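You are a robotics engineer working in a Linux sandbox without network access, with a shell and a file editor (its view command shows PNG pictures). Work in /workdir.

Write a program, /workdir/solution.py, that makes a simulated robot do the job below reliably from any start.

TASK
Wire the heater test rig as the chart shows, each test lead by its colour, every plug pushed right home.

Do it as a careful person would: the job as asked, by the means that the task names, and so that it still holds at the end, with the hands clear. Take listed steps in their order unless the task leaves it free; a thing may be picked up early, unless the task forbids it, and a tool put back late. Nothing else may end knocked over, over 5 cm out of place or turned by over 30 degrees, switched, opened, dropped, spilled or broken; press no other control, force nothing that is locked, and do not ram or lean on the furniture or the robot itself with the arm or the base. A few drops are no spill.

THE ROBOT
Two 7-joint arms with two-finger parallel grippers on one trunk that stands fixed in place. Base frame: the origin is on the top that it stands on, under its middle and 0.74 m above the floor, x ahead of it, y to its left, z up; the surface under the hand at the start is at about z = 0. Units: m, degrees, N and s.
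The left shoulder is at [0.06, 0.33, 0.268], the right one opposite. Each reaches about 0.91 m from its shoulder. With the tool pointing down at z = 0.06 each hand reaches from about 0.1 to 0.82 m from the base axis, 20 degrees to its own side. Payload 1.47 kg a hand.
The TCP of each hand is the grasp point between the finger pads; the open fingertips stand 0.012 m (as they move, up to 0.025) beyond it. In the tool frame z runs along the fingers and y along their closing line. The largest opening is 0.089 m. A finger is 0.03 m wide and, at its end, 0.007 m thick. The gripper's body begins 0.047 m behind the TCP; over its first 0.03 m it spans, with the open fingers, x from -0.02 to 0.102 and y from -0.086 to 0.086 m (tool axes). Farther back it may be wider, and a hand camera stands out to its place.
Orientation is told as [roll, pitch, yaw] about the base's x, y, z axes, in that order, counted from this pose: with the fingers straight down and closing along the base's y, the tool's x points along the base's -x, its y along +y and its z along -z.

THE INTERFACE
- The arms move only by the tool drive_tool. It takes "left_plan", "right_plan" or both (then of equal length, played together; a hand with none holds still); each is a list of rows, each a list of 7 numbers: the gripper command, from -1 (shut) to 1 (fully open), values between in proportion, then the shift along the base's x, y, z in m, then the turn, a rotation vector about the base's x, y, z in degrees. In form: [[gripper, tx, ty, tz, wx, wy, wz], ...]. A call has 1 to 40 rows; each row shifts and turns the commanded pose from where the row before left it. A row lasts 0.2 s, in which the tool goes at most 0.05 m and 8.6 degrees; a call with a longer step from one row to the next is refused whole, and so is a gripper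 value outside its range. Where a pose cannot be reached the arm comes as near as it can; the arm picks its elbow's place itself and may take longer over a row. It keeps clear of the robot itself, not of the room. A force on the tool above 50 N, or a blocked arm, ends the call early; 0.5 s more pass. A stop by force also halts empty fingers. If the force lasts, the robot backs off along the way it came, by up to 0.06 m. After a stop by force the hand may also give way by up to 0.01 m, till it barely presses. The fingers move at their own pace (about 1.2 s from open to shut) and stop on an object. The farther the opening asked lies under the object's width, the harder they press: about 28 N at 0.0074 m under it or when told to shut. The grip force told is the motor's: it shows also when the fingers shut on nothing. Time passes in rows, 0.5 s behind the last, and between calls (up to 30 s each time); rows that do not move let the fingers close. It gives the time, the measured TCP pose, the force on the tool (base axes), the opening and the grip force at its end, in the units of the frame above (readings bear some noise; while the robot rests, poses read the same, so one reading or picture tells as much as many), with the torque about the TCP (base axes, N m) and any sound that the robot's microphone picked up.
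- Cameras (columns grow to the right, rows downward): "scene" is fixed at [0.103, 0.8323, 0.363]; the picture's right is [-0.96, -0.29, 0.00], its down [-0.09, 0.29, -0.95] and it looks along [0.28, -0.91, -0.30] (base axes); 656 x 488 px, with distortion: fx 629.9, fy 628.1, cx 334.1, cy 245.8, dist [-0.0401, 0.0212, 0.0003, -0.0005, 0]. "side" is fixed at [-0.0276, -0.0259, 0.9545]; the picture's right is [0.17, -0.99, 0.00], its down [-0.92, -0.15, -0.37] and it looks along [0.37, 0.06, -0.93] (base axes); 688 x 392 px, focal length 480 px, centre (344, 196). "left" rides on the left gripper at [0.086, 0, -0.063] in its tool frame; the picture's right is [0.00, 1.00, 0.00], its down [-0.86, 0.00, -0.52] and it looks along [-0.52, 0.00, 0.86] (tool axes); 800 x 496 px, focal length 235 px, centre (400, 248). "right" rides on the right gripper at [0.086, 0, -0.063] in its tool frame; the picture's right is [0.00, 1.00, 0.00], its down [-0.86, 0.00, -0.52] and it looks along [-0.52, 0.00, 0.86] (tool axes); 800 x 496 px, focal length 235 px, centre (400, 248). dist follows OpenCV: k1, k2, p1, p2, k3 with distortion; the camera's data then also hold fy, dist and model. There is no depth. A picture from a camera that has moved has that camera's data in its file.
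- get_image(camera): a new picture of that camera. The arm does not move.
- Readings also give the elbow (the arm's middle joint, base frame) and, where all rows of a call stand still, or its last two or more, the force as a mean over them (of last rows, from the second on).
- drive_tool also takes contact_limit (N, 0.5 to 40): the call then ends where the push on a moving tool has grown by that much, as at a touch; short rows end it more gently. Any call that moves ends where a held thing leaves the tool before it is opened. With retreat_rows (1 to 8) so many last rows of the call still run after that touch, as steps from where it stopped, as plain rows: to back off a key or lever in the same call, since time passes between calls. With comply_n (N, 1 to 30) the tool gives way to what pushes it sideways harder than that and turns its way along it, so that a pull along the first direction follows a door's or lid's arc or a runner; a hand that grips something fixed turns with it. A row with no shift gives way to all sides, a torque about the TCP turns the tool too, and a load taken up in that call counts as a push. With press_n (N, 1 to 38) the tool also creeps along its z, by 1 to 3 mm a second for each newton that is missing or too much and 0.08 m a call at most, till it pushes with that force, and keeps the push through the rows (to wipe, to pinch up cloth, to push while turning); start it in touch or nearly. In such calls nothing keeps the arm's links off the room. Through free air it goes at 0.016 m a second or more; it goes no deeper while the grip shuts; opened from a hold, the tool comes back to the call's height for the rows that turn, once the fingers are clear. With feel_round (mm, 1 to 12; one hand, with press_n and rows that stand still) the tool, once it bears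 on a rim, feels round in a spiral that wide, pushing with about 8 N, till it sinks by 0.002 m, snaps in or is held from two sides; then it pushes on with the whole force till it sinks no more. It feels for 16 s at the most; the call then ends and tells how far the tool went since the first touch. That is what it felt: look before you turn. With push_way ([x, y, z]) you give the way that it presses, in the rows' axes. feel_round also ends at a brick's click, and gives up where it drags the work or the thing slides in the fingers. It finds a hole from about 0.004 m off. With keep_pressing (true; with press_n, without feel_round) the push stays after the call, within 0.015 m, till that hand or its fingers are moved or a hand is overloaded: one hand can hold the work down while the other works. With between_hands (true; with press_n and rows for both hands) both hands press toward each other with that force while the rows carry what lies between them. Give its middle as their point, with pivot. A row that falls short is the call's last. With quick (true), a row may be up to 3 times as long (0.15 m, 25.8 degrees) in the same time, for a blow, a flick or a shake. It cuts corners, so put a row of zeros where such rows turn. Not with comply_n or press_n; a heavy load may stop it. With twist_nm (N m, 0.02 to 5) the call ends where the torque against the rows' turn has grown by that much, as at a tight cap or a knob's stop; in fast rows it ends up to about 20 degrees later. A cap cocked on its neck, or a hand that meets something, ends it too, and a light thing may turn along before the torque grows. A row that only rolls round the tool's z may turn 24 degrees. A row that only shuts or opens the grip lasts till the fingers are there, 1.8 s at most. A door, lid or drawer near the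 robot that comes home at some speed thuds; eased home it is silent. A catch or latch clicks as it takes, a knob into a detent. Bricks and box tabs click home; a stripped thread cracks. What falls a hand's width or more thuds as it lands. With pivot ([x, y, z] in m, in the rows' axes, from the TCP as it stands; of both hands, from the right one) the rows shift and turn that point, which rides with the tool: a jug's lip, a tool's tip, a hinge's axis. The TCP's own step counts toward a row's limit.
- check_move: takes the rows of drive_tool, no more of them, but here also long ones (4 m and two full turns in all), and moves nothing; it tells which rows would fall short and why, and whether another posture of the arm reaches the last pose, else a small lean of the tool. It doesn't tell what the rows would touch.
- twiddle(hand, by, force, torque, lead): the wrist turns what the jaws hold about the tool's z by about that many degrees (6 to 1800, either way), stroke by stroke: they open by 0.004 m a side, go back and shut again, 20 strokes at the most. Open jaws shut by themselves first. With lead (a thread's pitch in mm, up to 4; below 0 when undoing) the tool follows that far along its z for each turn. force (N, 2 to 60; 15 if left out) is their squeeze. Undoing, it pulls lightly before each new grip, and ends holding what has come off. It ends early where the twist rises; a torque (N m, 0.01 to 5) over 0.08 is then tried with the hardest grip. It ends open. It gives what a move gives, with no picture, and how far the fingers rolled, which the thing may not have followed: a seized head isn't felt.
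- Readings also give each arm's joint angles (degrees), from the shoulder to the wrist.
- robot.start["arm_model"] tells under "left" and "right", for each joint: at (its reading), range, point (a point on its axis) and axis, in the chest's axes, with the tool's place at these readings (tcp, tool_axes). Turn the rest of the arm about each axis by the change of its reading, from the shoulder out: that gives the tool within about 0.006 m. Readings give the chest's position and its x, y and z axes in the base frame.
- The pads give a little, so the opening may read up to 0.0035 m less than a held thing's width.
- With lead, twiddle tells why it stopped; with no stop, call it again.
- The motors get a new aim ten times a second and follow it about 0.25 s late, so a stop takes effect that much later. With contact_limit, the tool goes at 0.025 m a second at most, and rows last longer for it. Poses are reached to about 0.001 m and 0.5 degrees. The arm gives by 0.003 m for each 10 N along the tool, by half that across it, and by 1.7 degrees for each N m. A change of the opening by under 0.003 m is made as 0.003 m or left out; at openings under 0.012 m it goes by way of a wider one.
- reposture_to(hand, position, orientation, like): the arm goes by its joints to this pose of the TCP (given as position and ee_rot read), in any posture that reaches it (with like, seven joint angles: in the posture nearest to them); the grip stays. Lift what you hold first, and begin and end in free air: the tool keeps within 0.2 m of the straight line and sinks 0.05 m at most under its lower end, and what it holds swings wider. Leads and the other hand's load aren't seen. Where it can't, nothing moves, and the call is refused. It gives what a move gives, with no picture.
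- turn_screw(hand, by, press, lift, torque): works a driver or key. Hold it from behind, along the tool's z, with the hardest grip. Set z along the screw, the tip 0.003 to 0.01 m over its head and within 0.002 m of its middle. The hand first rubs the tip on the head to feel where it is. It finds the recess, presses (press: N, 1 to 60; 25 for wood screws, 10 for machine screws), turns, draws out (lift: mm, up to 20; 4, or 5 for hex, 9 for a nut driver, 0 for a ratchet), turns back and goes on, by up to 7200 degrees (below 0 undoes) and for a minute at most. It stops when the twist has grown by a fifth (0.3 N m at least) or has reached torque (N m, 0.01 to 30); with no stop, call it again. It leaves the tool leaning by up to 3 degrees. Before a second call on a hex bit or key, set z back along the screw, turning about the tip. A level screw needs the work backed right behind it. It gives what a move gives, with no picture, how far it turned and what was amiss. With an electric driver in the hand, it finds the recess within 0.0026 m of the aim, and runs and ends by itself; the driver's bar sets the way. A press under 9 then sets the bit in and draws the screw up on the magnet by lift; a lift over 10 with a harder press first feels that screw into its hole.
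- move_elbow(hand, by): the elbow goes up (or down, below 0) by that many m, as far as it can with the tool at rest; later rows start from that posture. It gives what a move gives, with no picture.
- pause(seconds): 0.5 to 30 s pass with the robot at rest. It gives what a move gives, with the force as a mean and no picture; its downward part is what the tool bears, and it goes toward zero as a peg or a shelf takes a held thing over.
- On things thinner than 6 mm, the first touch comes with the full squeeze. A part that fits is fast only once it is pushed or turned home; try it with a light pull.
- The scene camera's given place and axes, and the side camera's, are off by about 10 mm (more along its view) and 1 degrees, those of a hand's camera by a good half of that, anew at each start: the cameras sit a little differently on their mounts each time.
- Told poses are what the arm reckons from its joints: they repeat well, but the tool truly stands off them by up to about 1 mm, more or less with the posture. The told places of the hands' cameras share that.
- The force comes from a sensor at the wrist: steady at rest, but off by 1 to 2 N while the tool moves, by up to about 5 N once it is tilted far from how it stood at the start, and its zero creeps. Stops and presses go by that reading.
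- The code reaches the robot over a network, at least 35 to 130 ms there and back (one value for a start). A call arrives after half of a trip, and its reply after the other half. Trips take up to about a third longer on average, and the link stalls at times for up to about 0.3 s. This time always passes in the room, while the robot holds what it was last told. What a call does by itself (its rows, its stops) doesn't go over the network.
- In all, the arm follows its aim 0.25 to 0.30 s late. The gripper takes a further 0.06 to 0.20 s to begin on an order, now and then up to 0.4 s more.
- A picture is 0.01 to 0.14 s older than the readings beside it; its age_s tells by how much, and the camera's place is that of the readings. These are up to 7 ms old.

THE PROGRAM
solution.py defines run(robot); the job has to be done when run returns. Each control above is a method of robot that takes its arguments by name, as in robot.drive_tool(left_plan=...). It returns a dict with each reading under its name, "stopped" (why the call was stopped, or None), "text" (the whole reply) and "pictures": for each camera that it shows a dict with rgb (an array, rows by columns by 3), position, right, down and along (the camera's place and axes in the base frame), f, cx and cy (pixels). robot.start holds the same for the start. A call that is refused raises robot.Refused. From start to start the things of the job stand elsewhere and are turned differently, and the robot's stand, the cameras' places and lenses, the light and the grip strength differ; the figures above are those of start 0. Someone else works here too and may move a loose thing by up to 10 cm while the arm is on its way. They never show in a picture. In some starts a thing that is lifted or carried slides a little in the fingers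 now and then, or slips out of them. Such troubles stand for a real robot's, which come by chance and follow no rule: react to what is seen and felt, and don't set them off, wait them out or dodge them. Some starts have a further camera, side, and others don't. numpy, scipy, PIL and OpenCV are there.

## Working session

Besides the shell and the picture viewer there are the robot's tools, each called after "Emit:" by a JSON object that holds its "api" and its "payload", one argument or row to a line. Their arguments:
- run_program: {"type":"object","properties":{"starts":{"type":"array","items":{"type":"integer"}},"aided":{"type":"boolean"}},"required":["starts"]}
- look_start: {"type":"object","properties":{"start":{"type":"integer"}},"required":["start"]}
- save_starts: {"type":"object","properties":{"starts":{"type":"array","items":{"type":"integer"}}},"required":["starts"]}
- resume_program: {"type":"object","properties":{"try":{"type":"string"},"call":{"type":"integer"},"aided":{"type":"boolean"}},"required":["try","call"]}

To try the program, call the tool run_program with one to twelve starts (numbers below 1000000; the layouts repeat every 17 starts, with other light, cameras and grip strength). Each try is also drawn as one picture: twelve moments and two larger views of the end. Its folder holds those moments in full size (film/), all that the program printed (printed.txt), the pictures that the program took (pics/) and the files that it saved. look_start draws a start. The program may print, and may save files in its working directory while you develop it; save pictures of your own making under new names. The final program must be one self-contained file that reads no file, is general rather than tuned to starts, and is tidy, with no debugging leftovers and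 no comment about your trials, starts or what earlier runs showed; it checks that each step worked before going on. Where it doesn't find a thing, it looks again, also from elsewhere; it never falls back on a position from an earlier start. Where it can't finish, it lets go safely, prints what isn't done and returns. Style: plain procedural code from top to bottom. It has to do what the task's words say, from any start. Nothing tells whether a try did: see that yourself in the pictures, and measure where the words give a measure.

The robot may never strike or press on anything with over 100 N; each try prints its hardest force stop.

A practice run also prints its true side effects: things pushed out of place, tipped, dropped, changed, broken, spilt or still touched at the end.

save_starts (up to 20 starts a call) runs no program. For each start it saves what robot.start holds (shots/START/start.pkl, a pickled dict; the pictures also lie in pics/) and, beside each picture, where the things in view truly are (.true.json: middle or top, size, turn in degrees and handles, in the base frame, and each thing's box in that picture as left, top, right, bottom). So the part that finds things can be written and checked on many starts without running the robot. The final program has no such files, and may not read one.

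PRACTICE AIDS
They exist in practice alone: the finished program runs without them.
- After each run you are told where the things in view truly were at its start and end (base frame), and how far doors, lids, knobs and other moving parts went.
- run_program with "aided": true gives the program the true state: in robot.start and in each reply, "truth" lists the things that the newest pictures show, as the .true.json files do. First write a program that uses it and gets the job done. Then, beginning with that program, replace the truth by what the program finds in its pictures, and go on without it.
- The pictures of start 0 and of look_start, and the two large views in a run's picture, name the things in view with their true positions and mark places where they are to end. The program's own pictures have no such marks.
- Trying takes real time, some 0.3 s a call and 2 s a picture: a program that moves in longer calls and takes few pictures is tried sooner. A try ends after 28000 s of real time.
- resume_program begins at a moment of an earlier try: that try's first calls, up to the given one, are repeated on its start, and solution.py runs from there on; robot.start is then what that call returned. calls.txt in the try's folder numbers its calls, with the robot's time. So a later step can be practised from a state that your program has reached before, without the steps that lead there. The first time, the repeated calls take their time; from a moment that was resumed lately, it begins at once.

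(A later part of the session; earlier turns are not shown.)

```bash
cd /workdir && ls && cat build.sh && wc -l src/* && cat src/00_head.py src/dbg.py src/10_motion.py
```

```text
__pycache__
ba0.py
build.sh
devlib.py
mont.py
pics
runs
shots
solution.py
src
start0
t_rig.py
v
vz.py
#!/bin/bash
cd /workdir; cat src/00_head.py src/dbg.py $(ls src/[1-8]*.py) ${1:-src/90_run.py} > solution.py; python3 -m py_compile solution.py
   21 src/00_head.py
  149 src/10_motion.py
  131 src/20_see.py
   30 src/25_chart.py
   95 src/40_survey.py
   26 src/dbg.py
   27 src/x_data.py
  479 total
"""Wires the heater test rig: reads the chart, then plugs each test lead in, end by end."""
import cv2
import numpy as np
from scipy import ndimage
from scipy.optimize import least_squares
from scipy.spatial.transform import Rotation

HANDS = {"left": 1, "right": -1}
FINGERS_DOWN = np.diag([-1.0, 1.0, -1.0])
FULL_GAP = 0.0888
TIP_REACH = 0.0248      # nearly shut fingertips stand this far beyond the TCP
TRAVEL_Z = 0.17

# The rig. Its frame: origin on the bench under the middle of the socket row, x into the rig, y to the left.
SOCKET_Y = np.array([0.09 * (2 - k // 2) + 0.021 * (1 - 2 * (k % 2)) for k in range(10)])
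SOCKET_Z = 0.033
RING_RADIUS, HOLE_RADIUS = 0.007, 0.0023
RIG_HALF_LENGTH = 0.228

# The leads' colours: log of red to green, log of blue to green, against a neutral ground.
COLOURS = {"white": (0.0, 0.05), "brown": (0.55, -0.2), "red": (1.2, 0.1), "yellow": (0.15, -1.2), "blue": (-0.9, 0.8)}


LOG = open("log.txt", "w")


def note(*words):
    print(*words, file=LOG, flush=True)


def trace(job, hand, rows, options):
    r = job["reply"]
    note("  ", r["time_s"], hand[0], len(rows), r[hand + "_position"], r[hand + "_ee_rot"], "F", r[hand + "_wrist_force"], "gap", r[hand + "_finger_gap"],
          "el", np.round(r[hand + "_elbow"], 2).tolist(), "q", np.round(r[hand + "_joint angles"]).astype(int).tolist(), options or "", r.get("heard", ""), (r["stopped"] or "")[:110])


SHOTS = []


def keep(job, hand, picture, tag):
    import pickle
    name = "p%03d_%s.pkl" % (len(SHOTS), tag)
    SHOTS.append(name)
    small = dict(picture, rgb=cv2.imencode(".png", picture["rgb"])[1])
    pickle.dump({"pic": small, "hand": hand, "mount": job["mount"].get(hand), "rig": job["rig"].get(hand), "pose": measured(job, hand),
                 "gap": job["reply"][hand + "_finger_gap"], "truth": job.get("truth")}, open(name, "wb"))
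    note("shot", name)


# ---------------------------------------------------------------- moving the arms
# A pose is [x, y, z, yaw, pitch, roll]. Its yaw is counted on through whole turns,
# so that it also tells how far the wrist is wound.

def unit(degrees):
    return np.array([np.cos(np.radians(degrees)), np.sin(np.radians(degrees))])


def bearing(vector):
    return np.degrees(np.arctan2(vector[1], vector[0]))


def wrap(degrees):
    return (degrees + 180.0) % 360.0 - 180.0


def axes_of(pose):
    return Rotation.from_euler("ZYX", pose[3:], degrees=True).as_matrix() @ FINGERS_DOWN


def shoulder(job, hand):
    return np.array(job["robot"].start["arm_model"][hand]["point"][0][:2])


def winding(job, hand, xy, yaw):
    """How far the wrist is wound: 180 is the middle of its range, 0 and 360 are its ends."""
    return yaw - bearing(np.asarray(xy[:2]) - shoulder(job, hand))


def measured(job, hand):
    reply = job["reply"]
    position = reply[hand + "_position"]
    roll, pitch, yaw = reply[hand + "_ee_rot"]
    sense = np.sign(job["robot"].start["arm_model"][hand]["axis"][6][2])
    wound = 180.0 + sense * reply[hand + "_joint angles"][6]
    yaw += 360.0 * round((wound - winding(job, hand, position, yaw)) / 360.0)
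    return np.array([*position, yaw, pitch, roll])


def wound_yaw(job, hand, xy, yaw):
    """That yaw with as many whole turns as keep the wrist within its range."""
    usual = 180.0 - 20.0 * HANDS[hand]
    return yaw + 360.0 * round((usual - winding(job, hand, xy, yaw)) / 360.0)


def rows_through(start, poses, gap, step, turn):
    grip = float(np.clip(2.0 * gap / FULL_GAP - 1.0, -1.0, 1.0))
    rows = []
    for goal in poses:
        change = np.asarray(goal, float) - start
        count = int(max(1, np.ceil(np.linalg.norm(change[:3]) / step), np.ceil(np.linalg.norm(change[3:]) / turn)))
        for k in range(count):
            before, after = start + change * k / count, start + change * (k + 1) / count
            spin = Rotation.from_matrix(axes_of(after) @ axes_of(before).T).as_rotvec(degrees=True)
            rows.append([grip, *(change[:3] / count).tolist(), *spin.tolist()])
        start = start + change
    return rows


def drive(job, hand, rows, **options):
    job["reply"] = job["robot"].drive_tool(**{hand + "_plan": rows}, **options)
    trace(job, hand, rows, options)
    return job["reply"]


def move(job, hand, poses, gap=None, step=0.04, **options):
    """Goes through the poses along straight lines. Tells whether the hand got there."""
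    if gap is not None:
        job["gap"][hand] = gap
    rows = rows_through(job["aim"][hand], poses, job["gap"][hand], step, 7.5)
    stopped = None
    for first in range(0, len(rows), 40):
        stopped = drive(job, hand, rows[first:first + 40], **options)["stopped"]
        if stopped:
            break
    goal, now = np.array(poses[-1], float), measured(job, hand)
    arrived = not stopped and np.linalg.norm(now[:3] - goal[:3]) < 0.003 and np.abs(now[3:] - goal[3:]).max() < 2.0
    job["aim"][hand] = goal if arrived else now
    return arrived


def arm_at(model, angles):
    """The tool's place and axes and the elbow's place, in the chest's axes, at these joint angles."""
    turns = Rotation.from_rotvec(np.array(model["axis"]) * np.radians(angles - np.array(model["at"]))[:, None])
    spin, shift, elbow = np.eye(3), np.zeros(3), None
    for joint, (turn, point) in enumerate(zip(turns.as_matrix(), np.array(model["point"]))):
        if joint == 3:
            elbow = spin @ point + shift
        shift = shift + spin @ (point - turn @ point)
        spin = spin @ turn
    return spin @ model["tcp"] + shift, spin @ np.array(model["tool_axes"]).T, elbow


def posture(job, hand, pose):
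    """Joint angles for a pose with the elbow up and tucked in, away from whatever stands beside the robot."""
    model = job["robot"].start["arm_model"][hand]
    goal, axes = pose[:3] - np.array(job["reply"]["chest position"]), axes_of(pose)
    low, high = np.array(model["range"]).T + [[7.0], [-7.0]]

    def misses(angles):
        tcp, tool, elbow = arm_at(model, angles)
        outward = HANDS[hand] * (elbow[1] - model["point"][0][1])
        return np.r_[tcp - goal, 0.3 * Rotation.from_matrix(tool @ axes.T).as_rotvec(),
                     0.03 * max(0.0, outward + 0.05), 1e-5 * angles[[2, 4]]]

    swing = model["axis"][0][2] * bearing(pose[:2] - shoulder(job, hand))
    wrist = np.sign(model["axis"][6][2]) * (winding(job, hand, pose, pose[3]) - 180.0)
    guess = np.clip([swing, 0.0, 0.0, 115.0, 0.0, 70.0, wrist], low + 1.0, high - 1.0)
    return least_squares(misses, guess, bounds=(low, high), max_nfev=40).x


def travel(job, hand, pose):
    """Takes the empty hand through free air to a pose, in a good posture. Tells whether it got there."""
    pose = np.array(pose, float)
    up = job["aim"][hand].copy()
    if up[2] < TRAVEL_Z - 0.005:
        up[2] = TRAVEL_Z
        move(job, hand, [up])
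    over = pose.copy()
    over[2] = max(pose[2], TRAVEL_Z)
    try:
        job["reply"] = job["robot"].reposture_to(hand=hand, position=over[:3].tolist(), like=posture(job, hand, over).tolist(),
                                                 orientation=[float(wrap(a)) for a in over[:2:-1]])
        trace(job, hand, [], "reposture")
    except job["robot"].Refused as refusal:
        note("refused", refusal)
        return False
    job["aim"][hand] = measured(job, hand)
    if np.abs(job["aim"][hand] - over)[3] > 30.0:
        return False
    return move(job, hand, [pose])


def park(job, hand):
    """Takes the hand high up in front of its own shoulder, out of the other's way."""
    for ahead, height in ((0.30, 0.56), (0.34, 0.48), (0.38, 0.40)):
        xy = shoulder(job, hand) + [ahead, 0.0]
        if travel(job, hand, [*xy, height, wound_yaw(job, hand, xy, 45.0 * HANDS[hand]), 0.0, 0.0]):
            return


def take_turn(job, hand):
    """Clears the bench of the other arm, so that this one can work."""
    for other in HANDS:
        if other != hand and other in job["out"]:
            park(job, other)
    job["out"] = {hand}
```

```bash
cd /workdir && cat src/20_see.py src/25_chart.py src/40_survey.py src/x_data.py
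```

```text
# ---------------------------------------------------------------- pictures and geometry

def placed(picture, mount):
    """The picture with its camera's place corrected by the mount's error (shift and turn, in camera axes)."""
    axes = np.column_stack([picture["right"], picture["down"], picture["along"]])
    return {"rgb": picture["rgb"], "f": picture["f"], "centre": np.array([picture["cx"], picture["cy"]]) - 0.5,
            "eye": np.asarray(picture["position"]) + axes @ mount[:3],
            "axes": axes @ Rotation.from_rotvec(mount[3:]).as_matrix()}


def project(view, points):
    local = (points - view["eye"]) @ view["axes"]
    return local[..., :2] / np.maximum(local[..., 2:], 1e-4) * view["f"] + view["centre"]


def rays(view, pixels):
    flat = (np.asarray(pixels, float) - view["centre"]) / view["f"]
    return np.concatenate([flat, np.ones_like(flat[..., :1])], -1) @ view["axes"].T


def onto_level(view, pixels, height):
    ways = rays(view, pixels)
    return view["eye"] + ways * (height - view["eye"][2]) / np.minimum(ways[..., 2:], -1e-4)


def sample(image, pixels, outside=0.0):
    grid = np.asarray(pixels, np.float32)
    flat = grid if grid.ndim == 3 else grid.reshape(-1, 1, 2)
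    values = cv2.remap(image, flat[..., 0], flat[..., 1], cv2.INTER_LINEAR, borderValue=(outside,) * 3)
    return values.reshape(grid.shape[:-1] + image.shape[2:])


def from_frame(frame, ahead, left, height=0.0):
    """Base coordinates of points given in a level frame [x, y, yaw]."""
    ahead, left, height = np.broadcast_arrays(ahead, left, height)
    c, s = unit(frame[2])
    return np.stack([frame[0] + c * ahead - s * left, frame[1] + s * ahead + c * left, height], -1)


def into_frame(frame, points):
    offset = np.asarray(points)[..., :2] - np.asarray(frame[:2])
    return offset @ unit(frame[2]), offset @ unit(frame[2] + 90.0)


def disc(radius):
    return cv2.getStructuringElement(cv2.MORPH_ELLIPSE, (2 * radius + 1, 2 * radius + 1))


def blobs(mask, smallest, largest):
    """Middles and areas of the roundish patches of a mask."""
    _, _, stats, middles = cv2.connectedComponentsWithStats(mask.astype(np.uint8))
    width, height, area = stats[1:, 2], stats[1:, 3], stats[1:, 4]
    keep = (area >= smallest) & (area <= largest) & (width < 2.5 * height) & (height < 2.5 * width)
    keep &= area > 0.45 * width * height
    return middles[1:][keep], area[keep]


# ---------------------------------------------------------------- the rig and its chart

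def brassiness(rgb):
    """How much yellower than the picture as a whole each pixel is."""
    image = cv2.GaussianBlur(rgb.astype(np.float32), (0, 0), 0.7)
    warm, cold = (image[..., 0] + image[..., 1]) / 2.0, image[..., 2]
    return warm - cold * np.median((warm + 1.0) / (cold + 1.0))


def best_row(points, spacings, slack):
    """Finds the sockets' pattern (five pairs in a row) among points of a plane.

    Gives the count of matches, the row's middle, and the step that stands for 1 m along the sockets' y."""
    best = (0.0, None, None)
    first, second = np.triu_indices(10, 4)
    span = SOCKET_Y[first] - SOCKET_Y[second]
    for a in points:
        for b in points[points[:, 1] < a[1]]:
            steps = (a - b) / span[:, None]
            scale = np.linalg.norm(steps, axis=1)
            fits = (scale > spacings[0]) & (scale < spacings[1])
            if not fits.any():
                continue
            middles = a - steps[fits] * SOCKET_Y[first[fits], None]
            row = middles[:, None] + steps[fits][:, None] * SOCKET_Y[None, :, None]
            miss = np.linalg.norm(row[:, :, None] - points, axis=-1).min(-1) / scale[fits, None]
            score = np.clip(1.2 - 0.4 * miss / slack, 0.0, 1.0) * (miss < slack)
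            k = score.sum(1).argmax()
            if score[k].sum() > best[0]:
                best = (score[k].sum(), middles[k], steps[fits][k])
    return best


def find_rig(view):
    """The rig's frame, roughly, from the row of brass rings on its dark face; None if it isn't seen."""
    brass = brassiness(view["rgb"])
    grey = cv2.GaussianBlur(view["rgb"].astype(np.float32).mean(2), (0, 0), 1.0)
    ground = cv2.morphologyEx(grey, cv2.MORPH_OPEN, disc(9))
    rise = cv2.morphologyEx(brass, cv2.MORPH_TOPHAT, disc(12)) / (ground + 10.0)
    best = (8.0, None, None)
    for level in (0.2, 0.3, 0.45):
        mask = ndimage.binary_fill_holes((rise > level) & (ground < 0.7 * np.median(grey)))
        spots = onto_level(view, blobs(mask, 12, 700)[0], SOCKET_Z)[:, :2]
        spots = spots[np.linalg.norm(spots, axis=1) < 1.0]
        if 8 <= len(spots) <= 60:
            best = max(best, best_row(spots, (0.9, 1.1), 0.008), key=lambda row: row[0])
    return None if best[1] is None else np.array([*best[1], bearing(best[2]) - 90.0])


def find_rings(view, rig, reach=0.012):
    """Pixels of the empty sockets' middles, by socket number, looked for near where the rig's frame puts them."""
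    cell = 0.0004
    brass = brassiness(view["rgb"])
    ticks = np.arange(-24, 25) * cell
    radius = np.hypot(*np.meshgrid(ticks, ticks))
    pattern = cv2.GaussianBlur(((radius < RING_RADIUS) & (radius > HOLE_RADIUS)).astype(np.float32), (0, 0), 1.5)
    count = int(reach / cell)
    ticks = np.arange(-24 - count, 25 + count) * cell
    found = {}
    for k, y in enumerate(SOCKET_Y):
        pixels = project(view, from_frame(rig, 0.0, y + ticks[None, :], SOCKET_Z + ticks[:, None]))
        match = cv2.matchTemplate(sample(brass, pixels), pattern, cv2.TM_CCOEFF_NORMED)
        row, column = np.unravel_index(match.argmax(), match.shape)
        if match.max() < 0.8 or min(row, column) == 0 or max(row, column) == 2 * count:
            continue
        up, left = row + peak_shift(match[row - 1:row + 2, column]), column + peak_shift(match[row, column - 1:column + 2])
        found[k] = project(view, from_frame(rig, 0.0, y + (left - count) * cell, SOCKET_Z + (up - count) * cell))
    return found


def peak_shift(three):
    return 0.5 * (three[0] - three[2]) / min(three[0] - 2.0 * three[1] + three[2], -1e-9)


def tint(rgb, ground):
    """Log of red to green, log of blue to green and log of brightness, each against the ground's."""
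    ratio = np.log((rgb + 6.0) / (ground + 6.0))
    return np.stack([ratio[..., 0] - ratio[..., 1], ratio[..., 2] - ratio[..., 1], ratio.max(-1)], -1)


def read_chart(view):
    """The colour that the chart gives each socket, from its row of dots; None if they don't make five pairs."""
    image = cv2.GaussianBlur(view["rgb"].astype(np.float32), (0, 0), 0.7)
    value = image.max(2)
    ground = cv2.morphologyEx(value, cv2.MORPH_OPEN, disc(9))
    rise = np.log((cv2.morphologyEx(value, cv2.MORPH_OPEN, disc(3)) + 5.0) / (ground + 5.0))
    best = (9.0, None, None)
    for level in (0.3, 0.45, 0.6):
        spots = blobs(rise > level, 25, 400)[0]
        spots = spots[onto_level(view, spots, 0.12)[:, :2] @ view["axes"][:2, 2] > 0.5][:, ::-1]
        if 10 <= len(spots) <= 80:
            best = max(best, best_row(spots, (250.0, 1000.0), 0.008), key=lambda row: row[0])
    if best[1] is None:
        return None
    dots = (best[1] + SOCKET_Y[:, None] * best[2])[:, ::-1]
    shades = sample(cv2.blur(image, (3, 3)), dots)
    paper = shades[shades.min(1).argmax()]
    note("chart", best[0], np.round(tint(shades, paper), 2).tolist())
    names = list(COLOURS)
    apart = np.linalg.norm(tint(shades, paper)[:, None, :2] - np.array([COLOURS[name] for name in names]), axis=-1)
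    wiring = [names[k] for k in apart.argmin(1)]
    return wiring if all(wiring.count(name) == 2 for name in names) else None


# ---------------------------------------------------------------- getting to know the bench

def photograph(job, hand, tag):
    reply = job["robot"].get_image(camera=hand)
    job["truth"] = reply.get("truth")
    keep(job, hand, reply["pictures"][hand], tag)
    return reply["pictures"][hand]


def look(job, hand, tag):
    return placed(photograph(job, hand, tag), job["mount"].get(hand, np.zeros(6)))


def facing(job, hand, rig, back, left, height, turn=0.0, pitch=0.0):
    """A pose in front of the rig's face."""
    place = from_frame(rig, -back, left, height)
    return np.array([*place, wound_yaw(job, hand, place, rig[2] + turn), pitch, 0.0])


def search_rig(job):
    """Looks about until the row of sockets is in sight."""
    for hand, y, yaw in (("left", -0.05, 0), ("right", -0.22, -20), ("left", 0.12, 20), ("left", -0.1, -35),
                         ("left", 0.05, 45), ("right", -0.05, -10)):
        take_turn(job, hand)
        xy = [0.26, y]
        if travel(job, hand, [*xy, 0.22, wound_yaw(job, hand, xy, yaw), -22.0, 0.0]):
            rig = find_rig(look(job, hand, "search"))
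            if rig is not None:
                return hand, rig
    return None, None


def fit_mount(sightings, rig):
    """The camera's mount error and the rig's frame that best explain the rings seen from several poses."""
    def misses(guess):
        errors = [guess[:3] / 0.012, guess[3:6] / 0.02]
        for picture, rings in sightings:
            sockets = from_frame(guess[6:], 0.0, SOCKET_Y[list(rings)], SOCKET_Z)
            errors.append((project(placed(picture, guess[:6]), sockets) - list(rings.values())).ravel())
        return np.concatenate(errors)

    fit = least_squares(misses, np.r_[np.zeros(6), rig], x_scale=[0.001] * 8 + [0.1], loss="soft_l1")
    return fit.x[:6], fit.x[6:], np.sqrt(np.mean(fit.fun ** 2))


def calibrate(job, hand, rig):
    """Views the sockets from several poses to learn how the hand's camera sits and where the rig stands."""
    side = HANDS[hand]
    sightings, mount, miss = [], np.zeros(6), np.inf
    stations = [(0.12, 0.0, 0.17, 0, -30), (0.09, 0.05, 0.13, 0, 0), (0.10, -0.06, 0.13, 45, -15), (0.08, 0.04, 0.12, 0, -35),
                (0.11, 0.10, 0.14, -30, -15), (0.14, 0.0, 0.20, 25, -20), (0.10, 0.12, 0.15, 10, -25)]
    for back, left, height, turn, pitch in stations:
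        pose = facing(job, hand, rig, back, side * left, height, side * turn, pitch)
        if not within_reach(job, hand, pose) or not approach(job, hand, pose):
            continue
        picture = photograph(job, hand, "calib")
        view = placed(picture, mount)
        if not sightings:
            seen = find_rig(view)
            rig = rig if seen is None else seen
        rings = find_rings(view, rig, 0.018)
        if len(rings) >= 4:
            sightings.append((picture, rings))
            mount, rig, miss = fit_mount(sightings, rig)
            note("calib", hand, len(rings), np.round(mount, 4), np.round(rig, 4), round(miss, 2))
        if len(sightings) >= 5 and miss < 1.0:
            break
    if len(sightings) < 3 or miss > 1.5:
        return False
    job["mount"][hand], job["rig"][hand] = mount, rig
    return True


def within_reach(job, hand, pose):
    radius = np.linalg.norm(pose[:2] - shoulder(job, hand))
    return 0.24 < radius < 0.70


def approach(job, hand, pose):
    """Goes straight to a pose that is near, else by way of a new posture."""
    change = np.abs(pose - job["aim"][hand])
    if np.linalg.norm(change[:3]) < 0.2 and change[3] < 60.0 and move(job, hand, [pose]):
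        return True
    return travel(job, hand, pose)


def study_chart(job, hand):
    for back, left, height, pitch in ((0.05, 0.0, 0.28, -55), (0.10, 0.05, 0.25, -55), (0.02, -0.04, 0.30, -52)):
        if travel(job, hand, facing(job, hand, job["rig"][hand], back, left, height, 0.0, pitch)):
            wiring = read_chart(look(job, hand, "chart"))
            if wiring:
                return wiring
    return None

def run(robot):
    job = {"robot": robot, "reply": robot.start, "gap": {h: 0.026 for h in HANDS}, "out": set(HANDS), "mount": {}, "rig": {}}
    job["aim"] = {h: measured(job, h) for h in HANDS}
    hand, rig = search_rig(job)
    T = {}
    for hand in [hand, "left" if hand == "right" else "right"]:
        take_turn(job, hand)
        ok = calibrate(job, hand, rig)
        print(hand, ok, np.round(job["rig"].get(hand, 0), 4), end=" ")
        if not ok: continue
        rig = job["rig"][hand]
        print(study_chart(job, hand) == "blue brown white blue brown red yellow white red yellow".split())
        for left in (0.0, 0.12 * HANDS[hand]):
            if approach(job, hand, facing(job, hand, rig, 0.10, left, 0.24)):
                look(job, hand, "over")
                for t in job["truth"]:
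                    if "plug" in t["name"]: T[tuple(t["centre"])] = t["name"]
        for c, name in T.items():
            o = [d for d in T if T[d] == name and d != c]
            if not o: continue
            hd = bearing(np.array(c) - o[0])
            if np.sign(hd) != HANDS[hand]: continue
            pose = np.array([*(np.array(c[:2]) - 0.005 * unit(hd)), 0.105, wound_yaw(job, hand, c, hd), 0, 0])
            if within_reach(job, hand, pose) and approach(job, hand, pose):
                look(job, hand, "close_" + name.split()[0])
    park(job, hand)
```

```bash
cd /workdir && cat mont.py vz.py devlib.py; ls runs runs/* | head -80
```

```text
import sys, cv2, numpy as np
def mont(ims, cols, out, scale=1.0):
    h=max(i.shape[0] for i in ims); w=max(i.shape[1] for i in ims)
    rows=(len(ims)+cols-1)//cols
    M=np.zeros((rows*h,cols*w,3),np.uint8)
    for k,i in enumerate(ims):
        r,c=divmod(k,cols); M[r*h:r*h+i.shape[0],c*w:c*w+i.shape[1]]=i
    if scale!=1: M=cv2.resize(M,None,fx=scale,fy=scale,interpolation=cv2.INTER_AREA if scale<1 else cv2.INTER_CUBIC)
    cv2.imwrite(out,M)
if __name__=='__main__':
    out=sys.argv[1]; cols=int(sys.argv[2]); sc=float(sys.argv[3])
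    mont([cv2.imread(f) for f in sys.argv[4:]],cols,out,sc)
import cv2, json, numpy as np, glob
from mont import mont
def loadpic(path):
    j=json.load(open(path.replace('.png','.json')))
    p={k:(np.array(v) if isinstance(v,list) else v) for k,v in j.items()}
    p['rgb']=cv2.imread(path)[...,::-1].copy(); return p
def bev(p,x0,x1,y0,y1,res,z=0.0,grid=0.1):
    X,Y=np.meshgrid(np.arange(x1,x0,-res),np.arange(y1,y0,-res),indexing='ij')
    R=np.array([p['right'],p['down'],p['along']]).T
    q=(np.stack([X,Y,X*0+z],-1)-p['position'])@R
    w=np.maximum(q[...,2],1e-3)
    m=cv2.remap(p['rgb'],(q[...,0]/w*p['f']+p['cx']-.5).astype('f4'),(q[...,1]/w*p['f']+p['cy']-.5).astype('f4'),cv2.INTER_LINEAR)[...,::-1].copy()
    if grid:
        for x in np.arange(-1,1.01,grid):
            r=int((x1-x)/res); c=int((y1-x)/res)
            cv2.line(m,(0,r),(m.shape[1],r),(0,160,0),1); cv2.line(m,(c,0),(c,m.shape[0]),(0,160,0),1)
            cv2.putText(m,'%.1f'%x,(2,r),0,0.35,(0,255,255),1); cv2.putText(m,'%.1f'%x,(c,12),0,0.35,(0,255,255),1)
    return m
import numpy as np, cv2, pickle, time
from scipy.spatial.transform import Rotation as Rot
R0=np.diag([-1.,1,-1])
def ori(yaw=0,pitch=0,roll=0):
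    return Rot.from_euler('xyz',[roll,pitch,yaw],degrees=True).as_matrix()@R0
S={}
def pose(r,h):
    return np.array(r[h+'_position']), Rot.from_euler('xyz',r[h+'_ee_rot'],degrees=True).as_matrix()@R0
def rows_to(p,R,p1,R1,g,step=0.04,ang=8,nmin=1):
    d=np.array(p1)-p; w=Rot.from_matrix(R1@R.T).as_rotvec(degrees=True)
    n=int(max(nmin,np.ceil(np.linalg.norm(d)/step),np.ceil(np.linalg.norm(w)/ang)))
    return [[float(g),*map(float,d/n),*map(float,w/n)]]*n
def go(robot,h,p1,R1,g,step=0.04,ang=8,tag=None,**kw):
    p,R=pose(S['r'],h)
    t=time.time()
    r=robot.drive_tool(**{h+'_plan':rows_to(p,R,p1,R1,g,step,ang)},**kw)
    S['r']=r
    print(tag,'t',r['time_s'],'real %.1f'%(time.time()-t),r[h+'_position'],r[h+'_ee_rot'],'F',r[h+'_wrist_force'],'gap',r[h+'_finger_gap'],r[h+'_grasp_force'],r['stopped'],r[h+'_moment'],[ (k,r[k]) for k in r if 'sound' in k or 'heard' in k])
    return r
def snap(robot,h,name):
    t=time.time()
    r=robot.get_image(camera=h)
    print('snap',name,[t['centre'] for t in r.get('truth',[]) if 'yellow banana' in t['name']])
    pickle.dump({'r':S['r'],'pic':r['pictures'][h]},open(name+'.pkl','wb'))
    return r
runs:
002_start15
003_start0
004_start0
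005_start1
005_start10
005_start11
005_start15
005_start2
005_start3
005_start4
005_start5
005_start6
005_start7
005_start8
005_start9

runs/002_start15:
pics

runs/003_start0:
a.pkl
b.pkl
c.pkl
calls.txt
d.pkl
e.pkl
f.pkl
film
film.png
g.pkl
pics
printed.txt
solution.py

runs/004_start0:
a.pkl
b.pkl
c.pkl
calls.txt
d.pkl
e.pkl
e2.pkl
f.pkl
film
film.png
g.pkl
h.pkl
i.pkl
j.pkl
k.pkl
l.pkl
l2.pkl
pics
printed.txt
solution.py

runs/005_start1:
calls.txt
film
film.png
pics
printed.txt
solution.py

runs/005_start10:
calls.txt
film
film.png
pics
printed.txt
solution.py

runs/005_start11:
calls.txt
film
film.png
pics
printed.txt
solution.py
```

```bash
cd /workdir && python3 - <<'E'
import re
s=open('src/40_survey.py').read()
s=s.replace('''(("left", -0.05, 0), ("right", -0.22, -20), ("left", 0.12, 20), ("left", -0.1, -35),
                         ("left", 0.05, 45), ("right", -0.05, -10))''','''(("left", -0.05, 0), ("left", -0.26, 20), ("left", -0.2, -20), ("left", 0.10, 25), ("left", 0.05, -25),
                         ("right", -0.05, -10))''')
open('src/40_survey.py','w').write(s)
E
./build.sh src/x_data.py
```

```text
(no output)
```

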